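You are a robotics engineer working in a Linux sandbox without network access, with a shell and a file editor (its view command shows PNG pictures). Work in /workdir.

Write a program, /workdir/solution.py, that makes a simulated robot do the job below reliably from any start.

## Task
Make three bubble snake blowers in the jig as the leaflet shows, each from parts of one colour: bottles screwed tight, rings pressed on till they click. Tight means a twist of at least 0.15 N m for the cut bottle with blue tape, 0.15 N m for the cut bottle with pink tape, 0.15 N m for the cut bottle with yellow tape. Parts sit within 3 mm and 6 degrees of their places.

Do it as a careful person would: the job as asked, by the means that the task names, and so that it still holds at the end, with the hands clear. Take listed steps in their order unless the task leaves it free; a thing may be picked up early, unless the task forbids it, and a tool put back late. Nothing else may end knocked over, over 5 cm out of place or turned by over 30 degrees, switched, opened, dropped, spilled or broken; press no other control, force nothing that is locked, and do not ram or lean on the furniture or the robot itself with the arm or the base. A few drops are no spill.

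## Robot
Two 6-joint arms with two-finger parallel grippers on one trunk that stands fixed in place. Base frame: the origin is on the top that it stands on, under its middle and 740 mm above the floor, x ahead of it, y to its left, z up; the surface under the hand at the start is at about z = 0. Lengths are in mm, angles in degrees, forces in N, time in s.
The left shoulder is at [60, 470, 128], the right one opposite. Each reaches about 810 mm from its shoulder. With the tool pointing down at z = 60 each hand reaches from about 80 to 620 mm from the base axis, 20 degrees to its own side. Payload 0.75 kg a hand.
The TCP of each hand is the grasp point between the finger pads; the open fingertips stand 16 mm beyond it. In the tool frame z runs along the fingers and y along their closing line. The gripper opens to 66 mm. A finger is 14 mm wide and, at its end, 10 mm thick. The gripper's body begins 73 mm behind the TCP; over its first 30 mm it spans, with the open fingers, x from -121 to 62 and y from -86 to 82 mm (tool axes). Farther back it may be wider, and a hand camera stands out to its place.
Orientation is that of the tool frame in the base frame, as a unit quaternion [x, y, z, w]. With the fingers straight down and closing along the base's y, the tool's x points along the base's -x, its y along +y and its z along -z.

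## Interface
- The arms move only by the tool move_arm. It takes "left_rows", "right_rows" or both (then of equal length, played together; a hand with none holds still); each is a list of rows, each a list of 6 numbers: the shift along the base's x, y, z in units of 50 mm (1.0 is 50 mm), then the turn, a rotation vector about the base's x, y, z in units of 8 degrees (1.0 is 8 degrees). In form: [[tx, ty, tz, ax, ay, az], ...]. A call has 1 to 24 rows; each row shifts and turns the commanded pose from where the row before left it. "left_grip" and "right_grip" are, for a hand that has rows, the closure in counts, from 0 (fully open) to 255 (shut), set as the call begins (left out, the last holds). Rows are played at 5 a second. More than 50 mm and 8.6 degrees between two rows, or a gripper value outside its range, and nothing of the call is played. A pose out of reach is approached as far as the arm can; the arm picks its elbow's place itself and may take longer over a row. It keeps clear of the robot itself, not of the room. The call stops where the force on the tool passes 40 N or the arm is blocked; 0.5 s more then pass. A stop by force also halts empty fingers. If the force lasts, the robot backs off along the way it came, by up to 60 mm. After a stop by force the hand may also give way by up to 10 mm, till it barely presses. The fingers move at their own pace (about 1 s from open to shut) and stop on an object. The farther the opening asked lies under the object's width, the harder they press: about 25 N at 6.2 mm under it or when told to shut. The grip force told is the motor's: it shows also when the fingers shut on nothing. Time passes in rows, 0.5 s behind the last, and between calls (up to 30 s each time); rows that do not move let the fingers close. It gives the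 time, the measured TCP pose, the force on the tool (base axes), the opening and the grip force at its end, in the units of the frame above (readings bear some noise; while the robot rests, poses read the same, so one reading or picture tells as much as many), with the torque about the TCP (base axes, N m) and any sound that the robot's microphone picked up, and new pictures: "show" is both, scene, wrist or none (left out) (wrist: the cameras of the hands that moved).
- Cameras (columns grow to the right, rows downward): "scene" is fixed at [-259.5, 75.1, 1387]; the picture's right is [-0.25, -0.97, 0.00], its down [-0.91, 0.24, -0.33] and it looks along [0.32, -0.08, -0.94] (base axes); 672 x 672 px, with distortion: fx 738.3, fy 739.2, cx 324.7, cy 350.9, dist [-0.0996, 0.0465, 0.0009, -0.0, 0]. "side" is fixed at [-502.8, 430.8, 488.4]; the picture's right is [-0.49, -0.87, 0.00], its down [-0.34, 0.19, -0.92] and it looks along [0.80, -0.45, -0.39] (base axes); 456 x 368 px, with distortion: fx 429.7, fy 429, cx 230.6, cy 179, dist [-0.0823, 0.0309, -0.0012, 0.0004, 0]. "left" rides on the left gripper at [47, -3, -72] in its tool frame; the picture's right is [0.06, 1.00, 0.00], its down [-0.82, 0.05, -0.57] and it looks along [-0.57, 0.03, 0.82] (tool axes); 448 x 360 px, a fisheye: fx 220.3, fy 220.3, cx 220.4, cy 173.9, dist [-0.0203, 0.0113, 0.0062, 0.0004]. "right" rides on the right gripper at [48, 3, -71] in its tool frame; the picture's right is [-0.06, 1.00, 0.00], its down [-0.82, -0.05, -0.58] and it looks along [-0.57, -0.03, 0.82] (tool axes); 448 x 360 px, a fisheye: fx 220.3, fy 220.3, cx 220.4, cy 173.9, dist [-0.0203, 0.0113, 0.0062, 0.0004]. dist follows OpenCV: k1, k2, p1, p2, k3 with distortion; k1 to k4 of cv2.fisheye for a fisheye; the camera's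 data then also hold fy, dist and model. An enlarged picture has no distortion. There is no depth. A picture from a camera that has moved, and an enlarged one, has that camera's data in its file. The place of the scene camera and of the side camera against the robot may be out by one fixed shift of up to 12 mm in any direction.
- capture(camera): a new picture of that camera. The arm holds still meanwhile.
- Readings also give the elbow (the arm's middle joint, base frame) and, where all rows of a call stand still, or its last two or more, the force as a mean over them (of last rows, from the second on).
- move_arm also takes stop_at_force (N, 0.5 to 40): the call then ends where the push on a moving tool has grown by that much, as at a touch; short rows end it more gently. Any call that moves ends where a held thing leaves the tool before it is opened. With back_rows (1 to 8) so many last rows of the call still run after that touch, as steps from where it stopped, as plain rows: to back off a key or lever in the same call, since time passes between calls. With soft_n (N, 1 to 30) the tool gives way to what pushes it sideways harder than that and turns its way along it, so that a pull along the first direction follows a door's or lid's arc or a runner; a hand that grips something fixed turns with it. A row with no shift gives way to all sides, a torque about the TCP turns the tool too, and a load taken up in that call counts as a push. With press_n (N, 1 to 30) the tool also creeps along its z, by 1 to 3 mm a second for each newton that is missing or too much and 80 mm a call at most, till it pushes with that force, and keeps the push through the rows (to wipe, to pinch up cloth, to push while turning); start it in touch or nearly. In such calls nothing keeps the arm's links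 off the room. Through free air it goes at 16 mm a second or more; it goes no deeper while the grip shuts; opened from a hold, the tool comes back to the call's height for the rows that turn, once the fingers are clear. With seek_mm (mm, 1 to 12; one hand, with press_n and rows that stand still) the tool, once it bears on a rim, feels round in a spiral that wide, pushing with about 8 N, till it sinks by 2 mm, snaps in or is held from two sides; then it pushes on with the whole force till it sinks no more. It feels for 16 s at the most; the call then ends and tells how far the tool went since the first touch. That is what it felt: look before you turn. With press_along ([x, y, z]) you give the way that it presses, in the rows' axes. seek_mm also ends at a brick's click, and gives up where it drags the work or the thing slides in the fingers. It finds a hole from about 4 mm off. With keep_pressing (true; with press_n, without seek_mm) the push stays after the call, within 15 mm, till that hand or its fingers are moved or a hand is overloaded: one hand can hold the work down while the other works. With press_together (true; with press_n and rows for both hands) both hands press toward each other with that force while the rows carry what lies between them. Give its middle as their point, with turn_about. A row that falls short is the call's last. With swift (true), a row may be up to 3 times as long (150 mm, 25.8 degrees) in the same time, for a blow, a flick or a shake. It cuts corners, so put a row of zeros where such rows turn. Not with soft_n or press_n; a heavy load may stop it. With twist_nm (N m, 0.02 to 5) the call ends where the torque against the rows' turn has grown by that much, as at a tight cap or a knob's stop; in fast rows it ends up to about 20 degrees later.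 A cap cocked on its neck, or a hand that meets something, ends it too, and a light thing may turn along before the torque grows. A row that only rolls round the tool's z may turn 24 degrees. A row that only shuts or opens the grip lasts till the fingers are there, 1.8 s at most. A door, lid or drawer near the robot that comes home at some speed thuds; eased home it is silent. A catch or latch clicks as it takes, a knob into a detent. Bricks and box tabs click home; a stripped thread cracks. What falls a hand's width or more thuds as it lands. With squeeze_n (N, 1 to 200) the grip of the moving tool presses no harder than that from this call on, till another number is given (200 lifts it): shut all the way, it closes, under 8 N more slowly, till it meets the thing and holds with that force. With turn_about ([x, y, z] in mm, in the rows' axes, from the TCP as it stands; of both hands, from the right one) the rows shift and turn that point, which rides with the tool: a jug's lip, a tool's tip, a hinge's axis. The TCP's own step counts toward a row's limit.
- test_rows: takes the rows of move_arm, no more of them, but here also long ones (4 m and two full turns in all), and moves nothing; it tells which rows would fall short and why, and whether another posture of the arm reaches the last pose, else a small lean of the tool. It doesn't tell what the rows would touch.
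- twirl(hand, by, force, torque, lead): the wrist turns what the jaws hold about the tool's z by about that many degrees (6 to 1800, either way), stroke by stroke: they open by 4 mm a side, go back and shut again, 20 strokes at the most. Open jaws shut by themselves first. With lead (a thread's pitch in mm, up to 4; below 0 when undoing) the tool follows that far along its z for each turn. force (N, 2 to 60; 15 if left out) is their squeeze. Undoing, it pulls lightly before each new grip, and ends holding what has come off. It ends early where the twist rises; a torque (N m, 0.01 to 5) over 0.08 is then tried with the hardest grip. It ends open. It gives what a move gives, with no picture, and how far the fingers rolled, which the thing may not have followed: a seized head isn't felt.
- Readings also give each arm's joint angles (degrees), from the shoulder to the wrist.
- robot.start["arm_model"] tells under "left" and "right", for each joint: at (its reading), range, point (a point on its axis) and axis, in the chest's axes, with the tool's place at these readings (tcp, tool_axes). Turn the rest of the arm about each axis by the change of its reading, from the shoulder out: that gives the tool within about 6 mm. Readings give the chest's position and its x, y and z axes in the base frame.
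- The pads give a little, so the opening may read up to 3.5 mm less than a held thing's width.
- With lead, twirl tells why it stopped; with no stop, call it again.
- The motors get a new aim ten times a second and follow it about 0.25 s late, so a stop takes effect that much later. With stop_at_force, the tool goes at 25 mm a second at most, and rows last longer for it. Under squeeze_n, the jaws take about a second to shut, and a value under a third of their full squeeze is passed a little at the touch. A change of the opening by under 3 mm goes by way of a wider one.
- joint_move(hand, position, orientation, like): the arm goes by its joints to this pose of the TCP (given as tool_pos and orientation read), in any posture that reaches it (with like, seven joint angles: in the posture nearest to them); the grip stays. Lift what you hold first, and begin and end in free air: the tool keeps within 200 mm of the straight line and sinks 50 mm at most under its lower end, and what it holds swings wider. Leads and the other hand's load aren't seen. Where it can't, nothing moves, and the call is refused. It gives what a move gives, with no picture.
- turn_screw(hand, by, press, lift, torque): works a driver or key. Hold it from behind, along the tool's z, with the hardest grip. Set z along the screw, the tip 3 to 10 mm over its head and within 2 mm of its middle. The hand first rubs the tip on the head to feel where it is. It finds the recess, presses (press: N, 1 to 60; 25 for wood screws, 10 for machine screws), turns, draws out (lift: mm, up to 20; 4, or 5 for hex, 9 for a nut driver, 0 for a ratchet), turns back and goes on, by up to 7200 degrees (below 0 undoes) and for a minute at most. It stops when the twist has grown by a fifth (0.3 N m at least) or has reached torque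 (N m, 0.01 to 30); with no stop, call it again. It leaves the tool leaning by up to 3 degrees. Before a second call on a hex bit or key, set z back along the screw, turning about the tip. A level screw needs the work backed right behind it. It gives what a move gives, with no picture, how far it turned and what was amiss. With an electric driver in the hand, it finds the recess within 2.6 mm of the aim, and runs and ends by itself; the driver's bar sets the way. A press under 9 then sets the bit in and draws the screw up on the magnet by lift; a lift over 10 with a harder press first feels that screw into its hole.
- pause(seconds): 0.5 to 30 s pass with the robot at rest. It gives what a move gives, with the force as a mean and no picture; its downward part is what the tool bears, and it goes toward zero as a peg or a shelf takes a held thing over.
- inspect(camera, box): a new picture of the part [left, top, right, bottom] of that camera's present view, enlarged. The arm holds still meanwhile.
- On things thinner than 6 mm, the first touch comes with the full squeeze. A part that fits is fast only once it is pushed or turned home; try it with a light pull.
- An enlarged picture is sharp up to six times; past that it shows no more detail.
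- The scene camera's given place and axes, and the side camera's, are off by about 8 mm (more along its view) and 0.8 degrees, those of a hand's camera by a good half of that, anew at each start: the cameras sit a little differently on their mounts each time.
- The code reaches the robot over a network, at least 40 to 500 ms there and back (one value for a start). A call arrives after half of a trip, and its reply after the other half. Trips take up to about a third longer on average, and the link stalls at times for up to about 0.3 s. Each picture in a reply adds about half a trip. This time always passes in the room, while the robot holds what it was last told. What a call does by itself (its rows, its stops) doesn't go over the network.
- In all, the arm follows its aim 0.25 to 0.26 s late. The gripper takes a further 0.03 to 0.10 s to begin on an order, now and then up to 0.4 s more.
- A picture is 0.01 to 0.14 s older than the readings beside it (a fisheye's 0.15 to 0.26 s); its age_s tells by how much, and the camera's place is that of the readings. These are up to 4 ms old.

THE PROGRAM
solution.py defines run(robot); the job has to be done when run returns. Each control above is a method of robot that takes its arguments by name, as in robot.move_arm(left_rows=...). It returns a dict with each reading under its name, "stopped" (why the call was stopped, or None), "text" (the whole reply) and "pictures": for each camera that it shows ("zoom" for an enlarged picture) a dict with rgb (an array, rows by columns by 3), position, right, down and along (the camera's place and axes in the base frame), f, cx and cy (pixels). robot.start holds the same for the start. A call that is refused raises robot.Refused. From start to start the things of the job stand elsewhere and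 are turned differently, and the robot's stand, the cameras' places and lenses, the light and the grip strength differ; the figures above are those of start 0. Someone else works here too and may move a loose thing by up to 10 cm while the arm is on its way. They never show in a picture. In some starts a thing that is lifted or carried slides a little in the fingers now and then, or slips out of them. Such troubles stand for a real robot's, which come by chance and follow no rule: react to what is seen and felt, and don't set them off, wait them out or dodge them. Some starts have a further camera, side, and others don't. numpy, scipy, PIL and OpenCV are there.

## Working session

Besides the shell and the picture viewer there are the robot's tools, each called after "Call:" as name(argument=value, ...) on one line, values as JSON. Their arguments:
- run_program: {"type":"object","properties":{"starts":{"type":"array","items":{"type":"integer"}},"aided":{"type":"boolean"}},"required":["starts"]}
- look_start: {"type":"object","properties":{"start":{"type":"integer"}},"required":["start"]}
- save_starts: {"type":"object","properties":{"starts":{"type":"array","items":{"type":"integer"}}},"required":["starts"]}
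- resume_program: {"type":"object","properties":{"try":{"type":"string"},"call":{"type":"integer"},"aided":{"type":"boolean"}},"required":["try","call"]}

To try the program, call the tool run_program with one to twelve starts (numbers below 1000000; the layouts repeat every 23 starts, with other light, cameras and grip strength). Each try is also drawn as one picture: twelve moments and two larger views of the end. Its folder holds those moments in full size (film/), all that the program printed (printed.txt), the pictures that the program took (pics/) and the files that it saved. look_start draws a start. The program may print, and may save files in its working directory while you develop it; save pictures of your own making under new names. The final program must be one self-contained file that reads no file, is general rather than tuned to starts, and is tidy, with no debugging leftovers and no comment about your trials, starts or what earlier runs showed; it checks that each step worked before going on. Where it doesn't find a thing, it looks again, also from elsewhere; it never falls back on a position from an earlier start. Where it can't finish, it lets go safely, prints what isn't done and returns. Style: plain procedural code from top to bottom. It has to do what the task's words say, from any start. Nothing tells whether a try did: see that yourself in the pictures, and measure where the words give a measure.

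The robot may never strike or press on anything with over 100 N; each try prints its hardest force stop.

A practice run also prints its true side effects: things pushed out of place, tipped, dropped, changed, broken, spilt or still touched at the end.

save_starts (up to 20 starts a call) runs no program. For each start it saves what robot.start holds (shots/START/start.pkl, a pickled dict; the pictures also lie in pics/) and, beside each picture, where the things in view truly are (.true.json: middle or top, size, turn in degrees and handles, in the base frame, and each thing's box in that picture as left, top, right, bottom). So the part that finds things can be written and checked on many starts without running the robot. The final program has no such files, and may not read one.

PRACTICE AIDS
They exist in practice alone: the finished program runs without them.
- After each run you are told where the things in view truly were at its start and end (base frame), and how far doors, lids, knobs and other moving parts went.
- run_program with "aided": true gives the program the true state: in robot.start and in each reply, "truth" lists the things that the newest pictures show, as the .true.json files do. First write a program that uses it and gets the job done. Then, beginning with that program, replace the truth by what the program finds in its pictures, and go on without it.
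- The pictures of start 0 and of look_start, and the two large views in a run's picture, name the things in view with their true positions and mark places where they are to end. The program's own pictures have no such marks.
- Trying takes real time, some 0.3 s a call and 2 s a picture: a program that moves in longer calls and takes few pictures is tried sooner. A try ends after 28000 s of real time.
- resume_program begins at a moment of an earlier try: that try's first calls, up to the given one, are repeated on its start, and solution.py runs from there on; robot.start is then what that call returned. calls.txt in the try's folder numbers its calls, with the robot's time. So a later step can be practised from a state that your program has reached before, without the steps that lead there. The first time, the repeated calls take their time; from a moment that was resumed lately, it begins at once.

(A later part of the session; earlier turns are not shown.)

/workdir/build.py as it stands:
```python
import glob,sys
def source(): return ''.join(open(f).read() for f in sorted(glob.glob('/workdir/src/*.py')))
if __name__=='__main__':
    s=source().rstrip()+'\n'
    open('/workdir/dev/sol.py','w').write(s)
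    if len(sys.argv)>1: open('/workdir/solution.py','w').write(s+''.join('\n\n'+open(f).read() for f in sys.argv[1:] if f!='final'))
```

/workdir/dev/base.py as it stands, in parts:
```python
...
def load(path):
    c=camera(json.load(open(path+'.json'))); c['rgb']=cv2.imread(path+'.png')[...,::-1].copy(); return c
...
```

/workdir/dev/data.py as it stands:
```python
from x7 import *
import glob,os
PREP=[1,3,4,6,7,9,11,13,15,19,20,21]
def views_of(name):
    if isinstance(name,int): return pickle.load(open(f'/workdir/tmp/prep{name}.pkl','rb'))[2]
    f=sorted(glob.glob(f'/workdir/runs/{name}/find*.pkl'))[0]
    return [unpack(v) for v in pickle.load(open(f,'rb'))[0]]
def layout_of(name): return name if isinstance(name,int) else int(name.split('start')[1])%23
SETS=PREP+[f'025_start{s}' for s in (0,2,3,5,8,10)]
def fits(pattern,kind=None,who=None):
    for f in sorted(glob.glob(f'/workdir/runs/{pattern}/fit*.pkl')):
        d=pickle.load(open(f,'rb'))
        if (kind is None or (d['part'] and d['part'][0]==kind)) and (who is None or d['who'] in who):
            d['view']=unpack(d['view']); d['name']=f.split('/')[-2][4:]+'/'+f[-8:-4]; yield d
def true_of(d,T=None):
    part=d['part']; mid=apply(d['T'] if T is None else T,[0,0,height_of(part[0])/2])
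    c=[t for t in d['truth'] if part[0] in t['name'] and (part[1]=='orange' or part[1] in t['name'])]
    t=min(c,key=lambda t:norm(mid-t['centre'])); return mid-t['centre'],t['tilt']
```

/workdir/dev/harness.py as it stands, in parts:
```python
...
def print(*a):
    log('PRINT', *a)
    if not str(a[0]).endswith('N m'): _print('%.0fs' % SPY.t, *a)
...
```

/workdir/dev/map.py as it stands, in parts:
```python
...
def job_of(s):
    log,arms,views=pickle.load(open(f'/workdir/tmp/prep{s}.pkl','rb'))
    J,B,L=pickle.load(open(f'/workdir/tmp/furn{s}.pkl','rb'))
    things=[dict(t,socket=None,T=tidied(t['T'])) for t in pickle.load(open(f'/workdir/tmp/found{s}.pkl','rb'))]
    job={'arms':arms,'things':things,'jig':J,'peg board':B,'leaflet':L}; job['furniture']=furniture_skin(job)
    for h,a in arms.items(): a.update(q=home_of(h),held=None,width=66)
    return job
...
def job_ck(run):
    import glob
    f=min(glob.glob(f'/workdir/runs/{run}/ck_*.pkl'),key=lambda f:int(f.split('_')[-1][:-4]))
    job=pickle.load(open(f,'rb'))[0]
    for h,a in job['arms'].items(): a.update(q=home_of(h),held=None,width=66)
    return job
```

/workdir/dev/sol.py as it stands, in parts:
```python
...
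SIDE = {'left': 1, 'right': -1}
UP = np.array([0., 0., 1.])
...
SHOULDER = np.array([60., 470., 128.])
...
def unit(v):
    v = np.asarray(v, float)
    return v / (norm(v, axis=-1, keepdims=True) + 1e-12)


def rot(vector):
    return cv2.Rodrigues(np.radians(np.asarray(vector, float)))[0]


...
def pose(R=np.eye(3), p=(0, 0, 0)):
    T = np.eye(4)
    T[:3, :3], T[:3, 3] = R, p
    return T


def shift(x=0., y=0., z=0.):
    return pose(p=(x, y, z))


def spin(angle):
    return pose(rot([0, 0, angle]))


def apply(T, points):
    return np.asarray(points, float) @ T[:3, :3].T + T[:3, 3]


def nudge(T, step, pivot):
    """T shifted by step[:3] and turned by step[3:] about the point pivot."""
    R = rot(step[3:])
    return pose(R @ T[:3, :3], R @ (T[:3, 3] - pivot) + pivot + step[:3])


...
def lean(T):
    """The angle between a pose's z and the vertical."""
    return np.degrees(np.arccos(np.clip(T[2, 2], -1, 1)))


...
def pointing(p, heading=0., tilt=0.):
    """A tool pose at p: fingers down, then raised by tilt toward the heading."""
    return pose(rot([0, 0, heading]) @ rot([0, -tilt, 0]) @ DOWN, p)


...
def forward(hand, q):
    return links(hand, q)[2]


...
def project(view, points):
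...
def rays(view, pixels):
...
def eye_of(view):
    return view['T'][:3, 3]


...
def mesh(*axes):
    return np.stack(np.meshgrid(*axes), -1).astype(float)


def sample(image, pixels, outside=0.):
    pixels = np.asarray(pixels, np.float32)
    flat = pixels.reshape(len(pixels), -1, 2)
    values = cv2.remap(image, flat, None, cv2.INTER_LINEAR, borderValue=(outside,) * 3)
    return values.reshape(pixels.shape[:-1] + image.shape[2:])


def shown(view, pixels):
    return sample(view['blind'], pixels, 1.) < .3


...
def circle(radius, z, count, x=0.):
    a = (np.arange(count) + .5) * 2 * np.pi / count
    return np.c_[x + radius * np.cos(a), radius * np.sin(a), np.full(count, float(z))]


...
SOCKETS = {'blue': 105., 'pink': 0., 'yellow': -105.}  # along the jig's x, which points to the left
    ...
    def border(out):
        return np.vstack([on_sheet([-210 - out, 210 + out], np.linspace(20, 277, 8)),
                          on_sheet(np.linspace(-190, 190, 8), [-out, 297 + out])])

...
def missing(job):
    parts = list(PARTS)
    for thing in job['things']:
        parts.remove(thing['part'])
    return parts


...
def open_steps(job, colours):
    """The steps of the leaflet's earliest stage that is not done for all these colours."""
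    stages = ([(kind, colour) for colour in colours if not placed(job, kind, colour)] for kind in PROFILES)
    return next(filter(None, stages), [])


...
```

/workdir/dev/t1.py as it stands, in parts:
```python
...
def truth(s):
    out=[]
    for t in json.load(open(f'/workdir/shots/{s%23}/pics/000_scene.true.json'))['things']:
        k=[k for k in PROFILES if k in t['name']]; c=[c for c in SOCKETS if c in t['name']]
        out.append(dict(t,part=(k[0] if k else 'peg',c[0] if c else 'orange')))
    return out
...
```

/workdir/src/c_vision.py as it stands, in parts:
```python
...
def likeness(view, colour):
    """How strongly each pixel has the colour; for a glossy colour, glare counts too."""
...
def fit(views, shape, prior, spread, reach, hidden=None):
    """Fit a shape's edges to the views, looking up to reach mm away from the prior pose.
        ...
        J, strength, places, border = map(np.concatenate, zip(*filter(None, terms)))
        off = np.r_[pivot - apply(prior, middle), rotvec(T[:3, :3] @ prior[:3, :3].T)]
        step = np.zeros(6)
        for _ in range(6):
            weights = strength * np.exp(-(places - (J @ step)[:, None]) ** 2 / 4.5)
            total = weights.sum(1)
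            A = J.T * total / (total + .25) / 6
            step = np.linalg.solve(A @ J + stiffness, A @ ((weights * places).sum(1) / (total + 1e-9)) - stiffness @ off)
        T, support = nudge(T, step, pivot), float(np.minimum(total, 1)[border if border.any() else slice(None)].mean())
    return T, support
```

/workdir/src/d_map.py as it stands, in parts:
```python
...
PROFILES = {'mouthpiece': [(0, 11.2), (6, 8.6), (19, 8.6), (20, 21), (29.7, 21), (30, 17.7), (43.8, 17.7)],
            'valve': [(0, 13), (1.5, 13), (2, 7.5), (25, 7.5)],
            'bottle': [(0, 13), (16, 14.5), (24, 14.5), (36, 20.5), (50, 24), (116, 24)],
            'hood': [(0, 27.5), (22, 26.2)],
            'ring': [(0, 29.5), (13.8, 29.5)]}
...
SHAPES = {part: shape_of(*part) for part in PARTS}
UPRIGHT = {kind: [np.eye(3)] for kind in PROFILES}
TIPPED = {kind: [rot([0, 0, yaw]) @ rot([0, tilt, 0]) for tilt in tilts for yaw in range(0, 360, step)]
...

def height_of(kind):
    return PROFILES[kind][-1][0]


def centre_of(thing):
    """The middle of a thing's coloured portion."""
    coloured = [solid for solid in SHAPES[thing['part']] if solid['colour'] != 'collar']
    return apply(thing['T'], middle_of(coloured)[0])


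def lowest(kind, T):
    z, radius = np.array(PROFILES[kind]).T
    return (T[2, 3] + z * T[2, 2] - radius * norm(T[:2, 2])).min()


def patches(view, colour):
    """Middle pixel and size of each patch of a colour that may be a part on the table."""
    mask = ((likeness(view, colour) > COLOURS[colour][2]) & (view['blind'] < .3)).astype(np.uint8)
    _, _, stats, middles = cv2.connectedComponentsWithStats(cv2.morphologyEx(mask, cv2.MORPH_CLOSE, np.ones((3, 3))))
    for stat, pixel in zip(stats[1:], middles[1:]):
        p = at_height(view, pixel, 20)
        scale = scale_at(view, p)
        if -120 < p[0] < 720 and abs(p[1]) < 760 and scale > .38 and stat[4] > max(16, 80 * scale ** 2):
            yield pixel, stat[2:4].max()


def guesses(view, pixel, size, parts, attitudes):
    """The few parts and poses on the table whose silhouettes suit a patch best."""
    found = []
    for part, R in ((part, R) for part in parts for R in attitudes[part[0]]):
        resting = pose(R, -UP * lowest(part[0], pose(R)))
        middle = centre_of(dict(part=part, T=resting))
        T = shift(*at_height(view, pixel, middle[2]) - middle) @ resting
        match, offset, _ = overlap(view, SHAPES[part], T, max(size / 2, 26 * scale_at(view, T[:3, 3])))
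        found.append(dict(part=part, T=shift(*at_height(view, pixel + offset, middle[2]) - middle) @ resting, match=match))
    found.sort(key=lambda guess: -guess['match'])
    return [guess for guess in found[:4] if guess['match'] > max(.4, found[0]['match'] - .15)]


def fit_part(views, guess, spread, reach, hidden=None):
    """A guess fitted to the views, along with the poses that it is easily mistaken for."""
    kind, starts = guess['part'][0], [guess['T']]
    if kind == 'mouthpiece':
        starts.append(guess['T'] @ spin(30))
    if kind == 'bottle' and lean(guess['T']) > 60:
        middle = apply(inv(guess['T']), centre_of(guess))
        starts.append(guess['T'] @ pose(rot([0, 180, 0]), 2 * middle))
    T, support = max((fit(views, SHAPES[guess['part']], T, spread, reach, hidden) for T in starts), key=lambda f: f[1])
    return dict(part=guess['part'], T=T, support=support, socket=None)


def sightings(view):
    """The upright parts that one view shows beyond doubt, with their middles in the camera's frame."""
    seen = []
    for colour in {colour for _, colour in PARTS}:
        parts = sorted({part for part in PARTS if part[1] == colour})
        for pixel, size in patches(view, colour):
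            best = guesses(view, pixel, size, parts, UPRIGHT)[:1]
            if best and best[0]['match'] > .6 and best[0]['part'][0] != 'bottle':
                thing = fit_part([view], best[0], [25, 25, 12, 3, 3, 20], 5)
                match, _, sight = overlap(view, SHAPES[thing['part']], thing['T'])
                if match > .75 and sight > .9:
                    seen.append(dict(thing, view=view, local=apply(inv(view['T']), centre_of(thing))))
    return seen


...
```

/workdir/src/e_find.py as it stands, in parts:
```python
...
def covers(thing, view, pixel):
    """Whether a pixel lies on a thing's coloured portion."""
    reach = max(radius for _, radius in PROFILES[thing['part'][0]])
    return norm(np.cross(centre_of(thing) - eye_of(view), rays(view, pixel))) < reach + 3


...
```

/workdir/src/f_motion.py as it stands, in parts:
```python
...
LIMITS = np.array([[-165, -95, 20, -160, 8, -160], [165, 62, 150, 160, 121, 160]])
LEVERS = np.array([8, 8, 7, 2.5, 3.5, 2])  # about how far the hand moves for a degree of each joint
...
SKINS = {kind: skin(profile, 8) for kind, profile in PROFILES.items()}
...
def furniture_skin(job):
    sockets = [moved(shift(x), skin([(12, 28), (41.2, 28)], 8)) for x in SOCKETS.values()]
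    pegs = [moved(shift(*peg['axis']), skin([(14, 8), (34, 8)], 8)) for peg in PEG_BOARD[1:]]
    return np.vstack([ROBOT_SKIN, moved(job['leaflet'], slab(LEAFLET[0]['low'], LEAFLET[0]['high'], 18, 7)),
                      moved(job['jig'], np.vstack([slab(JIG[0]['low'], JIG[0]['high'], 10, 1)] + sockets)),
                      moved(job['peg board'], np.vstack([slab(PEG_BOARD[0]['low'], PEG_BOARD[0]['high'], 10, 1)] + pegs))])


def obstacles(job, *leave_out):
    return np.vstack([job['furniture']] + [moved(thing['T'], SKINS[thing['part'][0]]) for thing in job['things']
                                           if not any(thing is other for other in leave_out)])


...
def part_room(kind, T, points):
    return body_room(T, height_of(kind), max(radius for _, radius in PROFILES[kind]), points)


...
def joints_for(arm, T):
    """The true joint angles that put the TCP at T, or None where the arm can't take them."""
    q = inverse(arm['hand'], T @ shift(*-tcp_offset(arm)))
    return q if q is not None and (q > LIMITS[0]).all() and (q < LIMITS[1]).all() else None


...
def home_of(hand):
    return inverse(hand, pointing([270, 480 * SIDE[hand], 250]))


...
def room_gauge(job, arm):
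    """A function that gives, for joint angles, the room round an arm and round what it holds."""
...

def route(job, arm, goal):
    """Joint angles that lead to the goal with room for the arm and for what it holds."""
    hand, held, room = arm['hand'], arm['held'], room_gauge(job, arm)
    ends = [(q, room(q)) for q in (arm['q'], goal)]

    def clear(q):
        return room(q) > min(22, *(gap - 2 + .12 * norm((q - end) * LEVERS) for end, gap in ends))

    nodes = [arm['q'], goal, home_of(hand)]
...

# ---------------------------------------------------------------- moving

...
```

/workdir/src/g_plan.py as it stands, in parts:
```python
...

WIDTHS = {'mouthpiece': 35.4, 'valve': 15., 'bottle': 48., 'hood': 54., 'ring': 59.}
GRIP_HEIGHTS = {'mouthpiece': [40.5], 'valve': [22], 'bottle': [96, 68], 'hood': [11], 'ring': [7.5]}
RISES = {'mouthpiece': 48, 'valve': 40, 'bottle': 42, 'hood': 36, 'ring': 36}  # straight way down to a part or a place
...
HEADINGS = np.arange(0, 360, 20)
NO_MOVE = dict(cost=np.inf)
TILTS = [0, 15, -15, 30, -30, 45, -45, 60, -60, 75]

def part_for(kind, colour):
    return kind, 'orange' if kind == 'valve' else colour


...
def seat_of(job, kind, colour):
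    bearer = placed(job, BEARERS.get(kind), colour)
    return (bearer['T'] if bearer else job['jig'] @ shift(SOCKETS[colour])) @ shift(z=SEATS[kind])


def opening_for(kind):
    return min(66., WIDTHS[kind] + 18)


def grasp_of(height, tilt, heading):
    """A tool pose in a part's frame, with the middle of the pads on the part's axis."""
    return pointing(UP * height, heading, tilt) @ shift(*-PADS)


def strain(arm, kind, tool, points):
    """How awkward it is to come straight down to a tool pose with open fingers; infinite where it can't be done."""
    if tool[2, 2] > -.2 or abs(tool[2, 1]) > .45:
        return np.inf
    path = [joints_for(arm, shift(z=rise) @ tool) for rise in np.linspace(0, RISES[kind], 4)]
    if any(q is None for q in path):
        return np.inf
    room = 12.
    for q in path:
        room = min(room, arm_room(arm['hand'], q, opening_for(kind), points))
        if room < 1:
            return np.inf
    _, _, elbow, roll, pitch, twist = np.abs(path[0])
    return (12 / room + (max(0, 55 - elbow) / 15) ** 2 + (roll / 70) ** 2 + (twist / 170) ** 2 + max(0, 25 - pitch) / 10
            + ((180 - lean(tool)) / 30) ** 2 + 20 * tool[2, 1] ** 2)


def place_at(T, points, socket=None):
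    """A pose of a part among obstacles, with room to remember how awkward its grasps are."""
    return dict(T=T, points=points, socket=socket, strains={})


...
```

```bash
cd /workdir && cp -r src tmp/src_025 && python3 - <<'E'
def sub(p,old,new):
    s=open(p).read(); assert s.count(old)==1,(p,old,s.count(old)); open(p,'w').write(s.replace(old,new))
def between(p,a,b,new):
    s=open(p).read(); i=s.index(a); j=s.index(b,i) if b else len(s); open(p,'w').write(s[:i]+new+s[j:])
# vision
sub('src/c_vision.py',"""        T, support = nudge(T, step, pivot), float(np.minimum(total, 1)[border if border.any() else slice(None)].mean())
""","""        found = np.minimum(total, 1)[border if border.any() else slice(None)]
        T, support = nudge(T, step, pivot), float(found.sum() / max(len(found), 40))
""")
between('src/d_map.py','def fit_part(','def sightings(','''def collar_seen(views, T):
    """How plainly the views show a bottle's white collar where the pose T puts it."""
    band = np.array([circle(14.5, z, 24) for z in np.arange(12.5, 21, 2)])
    X, outward, scores = apply(T, band), band * [1, 1, 0] @ T[:3, :3].T, []
    for view in views:
        pixels = project(view, X)
        facing = shown(view, pixels) & ((outward * unit(eye_of(view) - X)).sum(-1) > 3)
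        scores.append(((sample(likeness(view, 'collar'), pixels) * facing).sum(1) / np.maximum(facing.sum(1), 5)).max())
    return np.mean(scores)


def fit_part(views, guess, spread, reach):
    """A guess fitted to the views, along with the poses that it is easily mistaken for."""
    kind, starts = guess['part'][0], [guess['T']]
    reversible = kind == 'bottle' and lean(guess['T']) > 60
    if kind == 'mouthpiece':
        starts.append(guess['T'] @ spin(30))
    if reversible:
        starts.append(guess['T'] @ pose(rot([0, 180, 0]), 2 * apply(inv(guess['T']), centre_of(guess))))
    fits = [fit(views, SHAPES[guess['part']], T, spread, reach) for T in starts]
    T, support = max(fits, key=lambda f: f[1] + (collar_seen(views, f[0]) if reversible else 0))
    return dict(part=guess['part'], T=T, support=support, socket=None)


''')
# route
between('src/f_motion.py','def route(','# ---------------------------------------------------------------- moving','''def waypoints(arm, ends):
    """Joint angles to go by: over both ends of a move, and high over the table."""
    hand, nodes = arm['hand'], [home_of(arm['hand'])]
    for q, rise, share in itertools.product(ends, (35, 90, 170), (0, .12, .3)):
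        T = forward(hand, q)
        inward = (SHOULDER * [1, SIDE[hand], 1] - T[:3, 3]) * [share, share, 0]
        nodes.append(joints_for(arm, shift(*inward + UP * rise) @ T))
    nodes += [q - [0, angle, 0, 0, 0, 0] for q in ends for angle in (5, 12, 24) if q[1] - angle > LIMITS[0, 1]]
    nodes += [joints_for(arm, pointing([x, y * SIDE[hand], 300], heading * SIDE[hand], 15))
              for x, y, heading in itertools.product((180, 330), (120, 300), (-130, -50, 30))]
    return [q for q in nodes if q is not None]


def shortest(nodes, clear):
    """The hops of the shortest clear way from the first of the nodes to the second, or None."""
    cost, checked = norm((nodes[:, None] - nodes) * LEVERS, axis=-1) + 30, set()
    while True:
        length, before = dijkstra(cost, indices=1, return_predecessors=True)
        if np.isinf(length[0]):
            return None
        hops, node = [], 0
        while node != 1:
            hops.append((node, before[node]))
            node = before[node]
        for a, b in hops:
            if (a, b) not in checked and not all(clear(q) for q in between(nodes[a], nodes[b], 20)):
                cost[a, b] = cost[b, a] = np.inf
                break
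            checked.add((a, b))
        else:
            return [(nodes[a], nodes[b]) for a, b in hops]


def route(job, arm, goal):
    """Joint angles that lead to the goal with room for the arm and for what it holds."""
    room = room_gauge(job, arm)
    ends = [(q, room(q)) for q in (arm['q'], goal)]
    for wanted in (22, 12, 5):
        def clear(q):
            return room(q) > min(wanted, *(gap - 2 + wanted / 180 * norm((q - end) * LEVERS) for end, gap in ends))

        hops = shortest(np.array([arm['q'], goal, *filter(clear, waypoints(arm, (arm['q'], goal)))]), clear)
        if hops:
            return [q for a, b in hops for q in between(a, b, 30 if arm['held'] else 42)]
    raise RuntimeError('no free way for the %s arm' % arm['hand'])


''')
# planner
sub('src/g_plan.py',"TILTS = [0, 15, -15, 30, -30, 45, -45, 60, -60, 75]","TILTS = [0, 15, -15, 30, -30, 45, -45, 60, -60, 75, 90, 105, 120, 135]")
sub('src/g_plan.py',"NO_MOVE = dict(cost=np.inf)\n","")
sub('src/g_plan.py',"105, 120, 135]\n","105, 120, 135]\nNO_MOVE = dict(cost=np.inf)\n")
between('src/g_plan.py','def place_at(',None,'''def covered(kind, T, points, margin):
    """Whether any of the points lies in the way of a part that goes straight up from T."""
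    P = apply(inv(T), np.vstack([points[:, :3] - UP * rise for rise in range(8, RISES[kind], 8)]))
    return (norm(P[:, :2], axis=1) < np.interp(P[:, 2], *np.array(PROFILES[kind]).T, -99, -99) + margin).any()


def place_for(job, thing, T, socket=None, gone=()):
    """A pose for a thing among the obstacles, with room to remember how awkward its grasps are."""
    stack = [other for other in job['things'] if socket and other['socket'] == socket]
    points = obstacles(job, thing, *stack, *gone)
    blocked = covered(thing['part'][0], T, points[len(job['furniture']):], 5 if socket else -3)
    return dict(kind=thing['part'][0], T=T, socket=socket, points=points, blocked=blocked, strains={})


def strains_at(place, arm, height, tilt):
    """How awkward each heading of a grasp is. A bottle is screwed in with an upright hand."""
    key, kind = (arm['hand'], height, tilt), place['kind']
    if key not in place['strains']:
        barred = place['blocked'] or place['socket'] and kind == 'bottle' and (tilt, height) != (0, GRIP_HEIGHTS[kind][0])
        tools = [place['T'] @ grasp_of(height, tilt, heading) for heading in HEADINGS]
        place['strains'][key] = np.array([np.inf if barred else strain(arm, kind, tool, place['points']) for tool in tools])
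    return place['strains'][key]


def best_move(job, start, goal):
    """The best way for one hand to take a part from one place to another."""
    best, kind, turns = NO_MOVE, start['kind'], HEADINGS - HEADINGS[:, None]
    for tilt, height, arm in itertools.product(TILTS, GRIP_HEIGHTS[kind], job['arms'].values()):
        if ((abs(tilt) - lean(goal['T'])).clip(0) / 30) ** 2 + 2 > best['cost']:
            break
        picks = strains_at(start, arm, height, tilt)
        if np.isinf(picks).all():
            continue
        costs = picks[:, None] + strains_at(goal, arm, height, tilt) + (height != GRIP_HEIGHTS[kind][0])
        if kind == 'mouthpiece' and goal['socket']:
            costs[turns % 60 != 0] = np.inf
        i, j = np.unravel_index(costs.argmin(), costs.shape)
        if costs[i, j] < best['cost']:
            best = dict(cost=costs[i, j], arm=arm, grasp=grasp_of(height, tilt, HEADINGS[i]),
                        goal=goal['T'] @ spin(turns[i, j]), socket=goal['socket'])
    return best


def cheapest(moves):
    return min(moves, key=lambda move: move['cost'], default=NO_MOVE)


def best_way(job, start, goal, *stops):
    """The first move and the whole cost of the best way that calls at no more than one place of each list of stops."""
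    best = best_move(job, start, goal)
    for place in stops[0] if stops and best['cost'] > 10 else []:
        move = best_move(job, start, place)
        if move['cost'] + 4 < best['cost']:
            best = cheapest([best, dict(move, cost=move['cost'] + 2 + best_way(job, place, goal, *stops[1:])['cost'])])
    return best


def free_spots(job, kind):
    """Free spots on the table, some that suit each hand and some that suit both."""
    spots, points = mesh(np.arange(120, 481, 15), np.arange(-420, 421, 15)).reshape(-1, 2), obstacles(job)
    room = cKDTree(points[points[:, 2] < 200, :2]).query(spots)[0] - WIDTHS[kind] / 2
    left, right = (norm(spots - SHOULDER[:2] * [1, s], axis=1) for s in SIDE.values())
    for reach, count in ((np.maximum(left, right), 3), (np.abs(left - 350), 2), (np.abs(right - 350), 2)):
        score = np.where(room > 18, reach - 2 * np.minimum(room, 70), np.inf)
        for _ in range(count):
            if np.isfinite(score.min()):
                spot = spots[score.argmin()]
                score[norm(spots - spot, axis=1) < 70] = np.inf
                yield spot


def resting_places(job, thing):
    """Free places where a thing can stand, and free places where it can lie."""
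    kind, points = thing['part'][0], obstacles(job, thing)
    spots = list(free_spots(job, kind))
    lying = [on_table(kind, rot([0, 0, yaw]) @ rot([0, LYING[kind], 0]), spot)
             for spot in spots[-4:] for yaw in range(0, 360, 60) if kind in LYING]
    return ([place_for(job, thing, shift(*spot)) for spot in spots],
            [place_for(job, thing, T) for T in lying if part_room(kind, T, points) > 15])


def least_strain(job, place):
    best = np.inf
    for tilt, height, arm in itertools.product(TILTS, GRIP_HEIGHTS[place['kind']], job['arms'].values()):
        if best > 6:
            best = min(best, strains_at(place, arm, height, tilt).min())
    return best


def gap_to(thing, point):
    """The distance, seen from above, from a point to a thing."""
    return norm(apply(thing['T'], SKINS[thing['part'][0]][:, :3])[:, :2] - point[:2], axis=1).min()


def hindrance(job, thing, place, waiting):
    """The loose thing that had better be cleared away from a place, if any."""
    middle, awkward = centre_of(dict(thing, T=place['T'])), least_strain(job, place)
    near = sorted((other for other in job['things'] if not other['socket'] and gap_to(other, middle) < 120
                   and not any(other is one for one in (thing, *waiting))), key=lambda other: gap_to(other, middle))
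    for count, other in enumerate(near[:4] if awkward > 6 else [], 1):
        if least_strain(job, place_for(job, thing, place['T'], place['socket'], near[:count])) + 4 < awkward:
            return other
    return None


def ends_for(job, thing, colour):
    """The place of a thing and, with a colour, its seat in that blower."""
    start = place_for(job, thing, thing['T'])
    return [start, place_for(job, thing, seat_of(job, thing['part'][0], colour), colour)] if colour else [start]


def next_move(job, thing, colour=None, waiting=()):
    """The move that gets a thing nearer to the blower of a colour or, with no colour, out of the way."""
    ends, best = ends_for(job, thing, colour), NO_MOVE
    for place in ends if len(waiting) < 2 else []:
        other = hindrance(job, thing, place, waiting)
        move = next_move(job, other, None, (*waiting, thing)) if other else NO_MOVE
        if move['cost'] < 40:
            return dict(move, cost=move['cost'] + 8)
    standing, lying = resting_places(job, thing)
    for stops in ([standing], [lying + standing, standing]):
        if best['cost'] > 25 and colour:
            best = best_way(job, *ends, *stops)
        elif best['cost'] > 25:
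            best = cheapest(best_move(job, *ends, place) for place in stops[0])
    return dict(best, thing=thing)


def plan(job, steps):
    """The next move toward one of the steps: to a blower, to a better place, or clearing the way."""
    pairs = [(thing, colour) for kind, colour in steps for thing in job['things']
             if thing['part'] == part_for(kind, colour) and not thing['socket']]
    best = cheapest(dict(best_move(job, *ends_for(job, *pair)), thing=pair[0]) for pair in pairs)
    for pair in pairs:
        if best['cost'] > (10 if best.get('socket') else 25):
            best = cheapest([best, next_move(job, *pair)])
    return best


''')
between('src/d_map.py','UPRIGHT = ','def height_of','''LYING = {'mouthpiece': 95, 'valve': 103, 'bottle': 90}  # how far a part leans when it lies on the table
UPRIGHT = {kind: [np.eye(3)] for kind in PROFILES}
TIPPED = {kind: [rot([0, 0, yaw]) @ rot([0, tilt, 0]) for tilt in tilts for yaw in range(0, 360, step)]
          for kind, tilts, step in (('mouthpiece', [95], 30), ('valve', [103], 30), ('bottle', [48, 70, 90], 20),
                                    ('hood', [20], 60), ('ring', [20], 60))}


''')
sub('src/d_map.py','def patches(','''def on_table(kind, R, spot=(0, 0)):
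    """The pose of a part that rests on the table in the attitude R, with its middle over a spot."""
    T = pose(R, -R[:, 2] * height_of(kind) / 2)
    return shift(*spot, -lowest(kind, T)) @ T


def patches(''')
sub('src/d_map.py',"resting = pose(R, -UP * lowest(part[0], pose(R)))","resting = on_table(part[0], R)")
E
python3 build.py; cd dev; cat > t4.py <<'E'
from data import *
def job_for(n):
    if not isinstance(n,int): job=job_ck(n)
    else: job=job_of(n)
    if os.path.exists(f'/workdir/tmp/leaf{n}.pkl'): job['leaflet']=pickle.load(open(f'/workdir/tmp/leaf{n}.pkl','rb')); job['furniture']=furniture_skin(job)
    for t in truth(layout_of(n)):
        if t['part'][0]!='peg' and t['part'] in missing(job) and t['part'][0]!='valve':
            job['things'].append(dict(part=t['part'],socket=None,T=shift(*t['centre'][:2],t['foot_top_z'][0]))); print('added',t['part'],t['tilt'])
    return job
if __name__=='__main__':
  for n in sys.argv[1:]:
    n=int(n) if n.isdigit() else n
    job=job_for(n); out=[]; t0=time.time()
    for k in range(30):
        steps=open_steps(job,SOCKETS)
        if not steps: break
        m=plan(job,steps)
        if np.isinf(m['cost']): out.append('FAIL %s'%[(t['part'],t['T'][:3,3],round(lean(t['T']))) for t in job['things'] if t['part'][0]==steps[0][0] and not t['socket']]); break
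        t=m['thing']; tool=t['T']@m['grasp']
        out.append('%s%s%s:%.0f%s'%(t['part'][0][0],t['part'][1][0],m['arm']['hand'][0].upper(),m['cost'],('(l%.0f)'%lean(t['T']) if lean(t['T'])>10 else '') if m['socket'] else '(rest l%.0f>%.0f t%.0f/%.0f)'%(lean(t['T']),lean(m['goal']),180-lean(tool),180-lean(m['goal']@m['grasp']))))
        t.update(T=m['goal'],socket=m['socket'])
    print(n,'%.0fs'%(time.time()-t0),' '.join(out),flush=True)
E
export OMP_NUM_THREADS=1; (python3 t4.py 9 1 3 4 6 7 025_start0 025_start2 025_start5 > ../tmp/o1 2>&1 &) ; python3 t4.py 13 11 15 19 20 21 025_start8 025_start10 ; sleep 20; cat ../tmp/o1
```

```text
13 123s mbL:3 mpL:6 myL:8(rest l0>0 t15/15) myR:3 voR:2 voR:3 voL:5 bbR:2 bpL:19(rest l89>90 t32/30) bpL:11(rest l90>0 t45/45) bpR:2 byL:6(rest l0>0 t0/0) byR:2 hyR:2 hpR:2 hbR:3 rpR:3 ryR:3 rbR:4
added ('bottle', 'blue') 0
11 85s mbL:3 mpL:4 myL:7(rest l0>0 t0/0) myR:3 voL:2 voL:3 voR:4 bbL:3 bpR:3 byL:6(rest l0>0 t0/0) byR:2 hpR:3 hyR:3 hbL:5 ryR:2 rpR:3 rbR:7
added ('bottle', 'pink') 0
15 55s mbL:3 myL:6 bbL:10(rest l0>0 t0/0) mpL:3 voL:2 voL:2 voL:4 bbL:2 bpL:2 byL:15(rest l90>0 t48/45) byR:2 hyR:2 hpR:3 hbR:5 ryR:3 rpR:4 rbR:8
added ('bottle', 'pink') 0
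19 65s mbL:3 mpL:3 myL:4 voL:2 voL:2 voL:3 bpL:2 bbL:11(rest l47>0 t2/45) bbL:2 byL:6(rest l0>0 t0/0) byR:2 hbL:2 hyR:2 hpR:3 ryR:3 rpR:4 rbL:5
20 73s mpL:3 mbL:3 myL:5 voL:2 voL:2 voL:5 bpL:2 bbL:12(rest l93>0 t33/60) bbL:2 byL:6(rest l0>0 t0/0) byR:2 hbL:2 hyR:2 hpR:2 ryR:3 rpR:3 rbR:7
added ('hood', 'pink') 0
21 88s mbR:3 myR:3 mpL:5 voL:2 voR:3 voR:3 bbL:12(rest l93>0 t48/45) bbL:2 bpL:6(rest l0>0 t0/0) bpR:2 byL:7(rest l0>0 t15/15) byR:2 hyR:2 hpR:3 hbR:3 ryR:3 rpR:3 rbR:5
Still running in the background as job /tmp/bash_jobs.1000/b9b604079a6f (pid 1565).
```

```bash
cat /workdir/tmp/o1; cat /tmp/bash_jobs.1000/b9b604079a6f/stdout | tail -3; ps aux | grep t4.py | head
```

```text
9 22s mbL:3 mpR:3 myL:10 voL:2 voR:2 FAIL [(('valve', 'orange'), array([581.2, 150.3,  -2.2]), 0)]
added ('hood', 'blue') 0
1 97s myR:3 mbR:3 mpL:6 voL:2 voR:2 voL:4 bbR:10(rest l72>0 t43/30) bbL:2 bpL:6(rest l0>0 t0/0) bpR:2 byL:6(rest l0>0 t0/0) byR:2 hyR:2 hpR:3 hbR:3 ryR:3 rpR:3 rbR:4
3 87s mbL:3 mpL:4 myL:7 voL:2 voR:2 voL:3 bbL:12(rest l90>0 t30/60) bbL:2 bpL:6(rest l0>0 t0/0) bpR:2 byL:12(rest l90>0 t45/45) byR:2 hpR:2 hyR:2 hbR:3 rpR:3 ryR:3 rbR:4
4 59s mbL:3 mpL:3 myL:5 voL:2 voL:2 voL:4 bbL:2 bpL:2 byL:6(rest l0>0 t0/0) byR:2 hyR:2 hpR:3 hbL:5 ryR:3 rpR:3 rbL:3
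6 65s mbL:3 bpR:10(rest l0>0 t0/0) mpL:4 myL:6 voL:2 voL:3 voR:3 bpR:2 bbL:3 byL:6(rest l0>0 t0/0) byR:2 hpR:2 hyR:2 hbR:4 rpR:2 ryR:3 rbR:3
7 68s mpL:3 mbL:3 myR:4 voL:2 voL:2 voL:4 bpL:2 bbR:6(rest l0>0 t0/0) bbL:2 byL:15(rest l91>0 t16/75) byR:2 hpL:3 hyR:3 hbR:5 ryR:3 rpR:4 rbR:6
025_start0 74s mbL:3 mpL:4 myR:9 voR:2 voL:2 voR:2 bbL:2 bpL:6(rest l0>0 t0/0) bpR:2 byL:6(rest l0>0 t0/0) byR:2 hyR:2 hbR:3 hpR:3 ryR:2 rbR:3 rpR:4
025_start2 70s mbL:3 myL:3 mpL:3 voL:2 voL:2 voL:3 bpL:2 byL:3 bbR:6(rest l0>0 t0/0) bbL:2 hbL:2 hyR:2 hpR:5 ryR:4 rpR:6 rbR:8(rest l0>0 t0/0) rbL:3
added ('hood', 'pink') 0
21 88s mbR:3 myR:3 mpL:5 voL:2 voR:3 voR:3 bbL:12(rest l93>0 t48/45) bbL:2 bpL:6(rest l0>0 t0/0) bpR:2 byL:7(rest l0>0 t15/15) byR:2 hyR:2 hpR:3 hbR:3 ryR:3 rpR:3 rbR:5
025_start8 90s mbL:3 mpL:5 myL:10 voL:2 voL:3 voL:8 bbL:2 bpL:6(rest l0>0 t0/0) bpR:2 byL:6(rest l0>0 t0/0) byR:2 hpR:2 hbL:3 hyR:3 rpR:3 ryR:3 rbR:5
agent     1595  0.0  0.0   4320  2624 ?        S    16:13   0:00 grep t4.py
```

```bash
cd /workdir && pkill -f t4.py; cat > dev/ed.py <<'E'
def sub(p,old,new,n=1):
    p='/workdir/'+p; s=open(p).read(); assert s.count(old)==n,(p,old,s.count(old)); open(p,'w').write(s.replace(old,new))
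def between(p,a,b,new):
    p='/workdir/'+p; s=open(p).read(); i=s.index(a); j=s.index(b,i) if b else len(s); open(p,'w').write(s[:i]+new+s[j:])
E
cd dev && python3 - <<'E'
from ed import *
g='src/g_plan.py'
between(g,'WIDTHS = ','RISES = ','''TILTS = [0, 15, -15, 30, -30, 45, -45, 60, -60, 75, 90, 105, 120, 135]  # of the hand against the part's axis
GRIP_HEIGHTS = {'mouthpiece': 40.5, 'valve': 22, 'bottle': 96, 'hood': 11, 'ring': 7.5}
GRIPS = {kind: [(height, tilt) for tilt in TILTS] for kind, height in GRIP_HEIGHTS.items()}
GRIPS['bottle'] = [(height, tilt) for tilt in TILTS for height in (96, 68, 8) if height > 8 or tilt >= 90]
''')
sub(g,"TILTS = [0, 15, -15, 30, -30, 45, -45, 60, -60, 75, 90, 105, 120, 135]\n","")
between(g,'def opening_for','def grasp_of','''def width_at(kind, height):
    return 2 * np.interp(height, *np.array(PROFILES[kind]).T)


def opening_for(width):
    return min(66., width + 18)


''')
sub(g,"def strain(arm, kind, tool, points):","def strain(arm, kind, width, tool, points):")
sub(g,"opening_for(kind), points))","opening_for(width), points))")
sub(g,"(0, GRIP_HEIGHTS[kind][0])","(0, GRIP_HEIGHTS[kind])")
sub(g,"""        tools = [place['T'] @ grasp_of(height, tilt, heading) for heading in HEADINGS]
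        place['strains'][key] = np.array([np.inf if barred else strain(arm, kind, tool, place['points']) for tool in tools])
""","""        place['strains'][key] = np.full(len(HEADINGS), np.inf) if barred else np.array(
            [strain(arm, kind, width_at(kind, height), place['T'] @ grasp_of(height, tilt, heading), place['points'])
             for heading in HEADINGS]) + abs(height - GRIP_HEIGHTS[kind]) / 50
""")
sub(g,"for tilt, height, arm in itertools.product(TILTS, GRIP_HEIGHTS[kind], job['arms'].values()):","for (height, tilt), arm in itertools.product(GRIPS[kind], job['arms'].values()):")
sub(g,"for tilt, height, arm in itertools.product(TILTS, GRIP_HEIGHTS[place['kind']], job['arms'].values()):","for (height, tilt), arm in itertools.product(GRIPS[place['kind']], job['arms'].values()):")
sub(g," + (height != GRIP_HEIGHTS[kind][0])","")
sub(g,"grasp=grasp_of(height, tilt, HEADINGS[i]),\n","grasp=grasp_of(height, tilt, HEADINGS[i]), width=width_at(kind, height),\n")
sub(g,"- WIDTHS[kind] / 2\n","- radius_of(kind)\n")
sub(g,"((abs(tilt) - lean(goal['T'])).clip(0) / 30)","(max(0, abs(tilt) - lean(goal['T'])) / 30)")
sub('src/d_map.py',"def centre_of(",'''def radius_of(kind):
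    return max(radius for _, radius in PROFILES[kind])


def centre_of(''')
sub('src/f_motion.py',"max(radius for _, radius in PROFILES[kind]), points)","radius_of(kind), points)")
sub('src/e_find.py',"""    reach = max(radius for _, radius in PROFILES[thing['part'][0]])
    return norm(np.cross(centre_of(thing) - eye_of(view), rays(view, pixel))) < reach + 3
""","""    return norm(np.cross(centre_of(thing) - eye_of(view), rays(view, pixel))) < radius_of(thing['part'][0]) + 3
""")
E
cd .. && python3 build.py && cd dev && OMP_NUM_THREADS=1 timeout 500 python3 -m cProfile -s tottime t4.py 9 | head -24 | cut -c1-330
```

```text
9 86s mbL:3 mpR:3 myL:10 voL:2 voR:2 byL:14(rest l90>90 t15/15) voL:5 bpR:2 bbR:7(rest l0>0 t15/15) bbL:2 byR:16(rest l90>0 t36/60) byR:2 hyR:2 hpR:3 hbR:3 ryR:3 rpR:3 rbR:8
         7891357 function calls (7826289 primitive calls) in 88.039 seconds

   Ordered by: internal time

   ncalls  tottime  percall  cumtime  percall filename:lineno(function)
    22796   18.985    0.001   23.484    0.001 sol.py:879(hand_room)
    22868    7.881    0.000    8.340    0.000 sol.py:892(body_room)
   270670    6.335    0.000    6.335    0.000 {Rodrigues}
    22796    6.179    0.000   54.700    0.002 sol.py:903(arm_room)
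    71354    5.726    0.000   11.990    0.000 sol.py:96(inverse)
   213511    4.603    0.000    4.603    0.000 {method 'reduce' of 'numpy.ufunc' objects}
    40808    2.843    0.000    4.993    0.000 function_base.py:26(linspace)
   270720    2.272    0.000    3.065    0.000 _twodim_base_impl.py:176(eye)
    46041    2.072    0.000    2.516    0.000 shape_base.py:220(vstack)
    71352    2.068    0.000   17.524    0.000 sol.py:910(joints_for)
    29538    1.974    0.000   77.791    0.003 sol.py:1165(strain)
   270714    1.932    0.000    4.998    0.000 sol.py:41(pose)
    22796    1.895    0.000    7.595    0.000 sol.py:83(links)
    25873    1.846    0.000    2.458    0.000 _index_tricks_impl.py:344(__getitem__)
    97010    1.760    0.000    1.876    0.000 sol.py:55(apply)
   270670    1.452    0.000    8.630    0.000 sol.py:33(rot)
   108931    1.247    0.000    2.248    0.000 _linalg.py:2623(norm)
   530110    1.053    0.000    1.053    0.000 {built-in method numpy.asarray}
```

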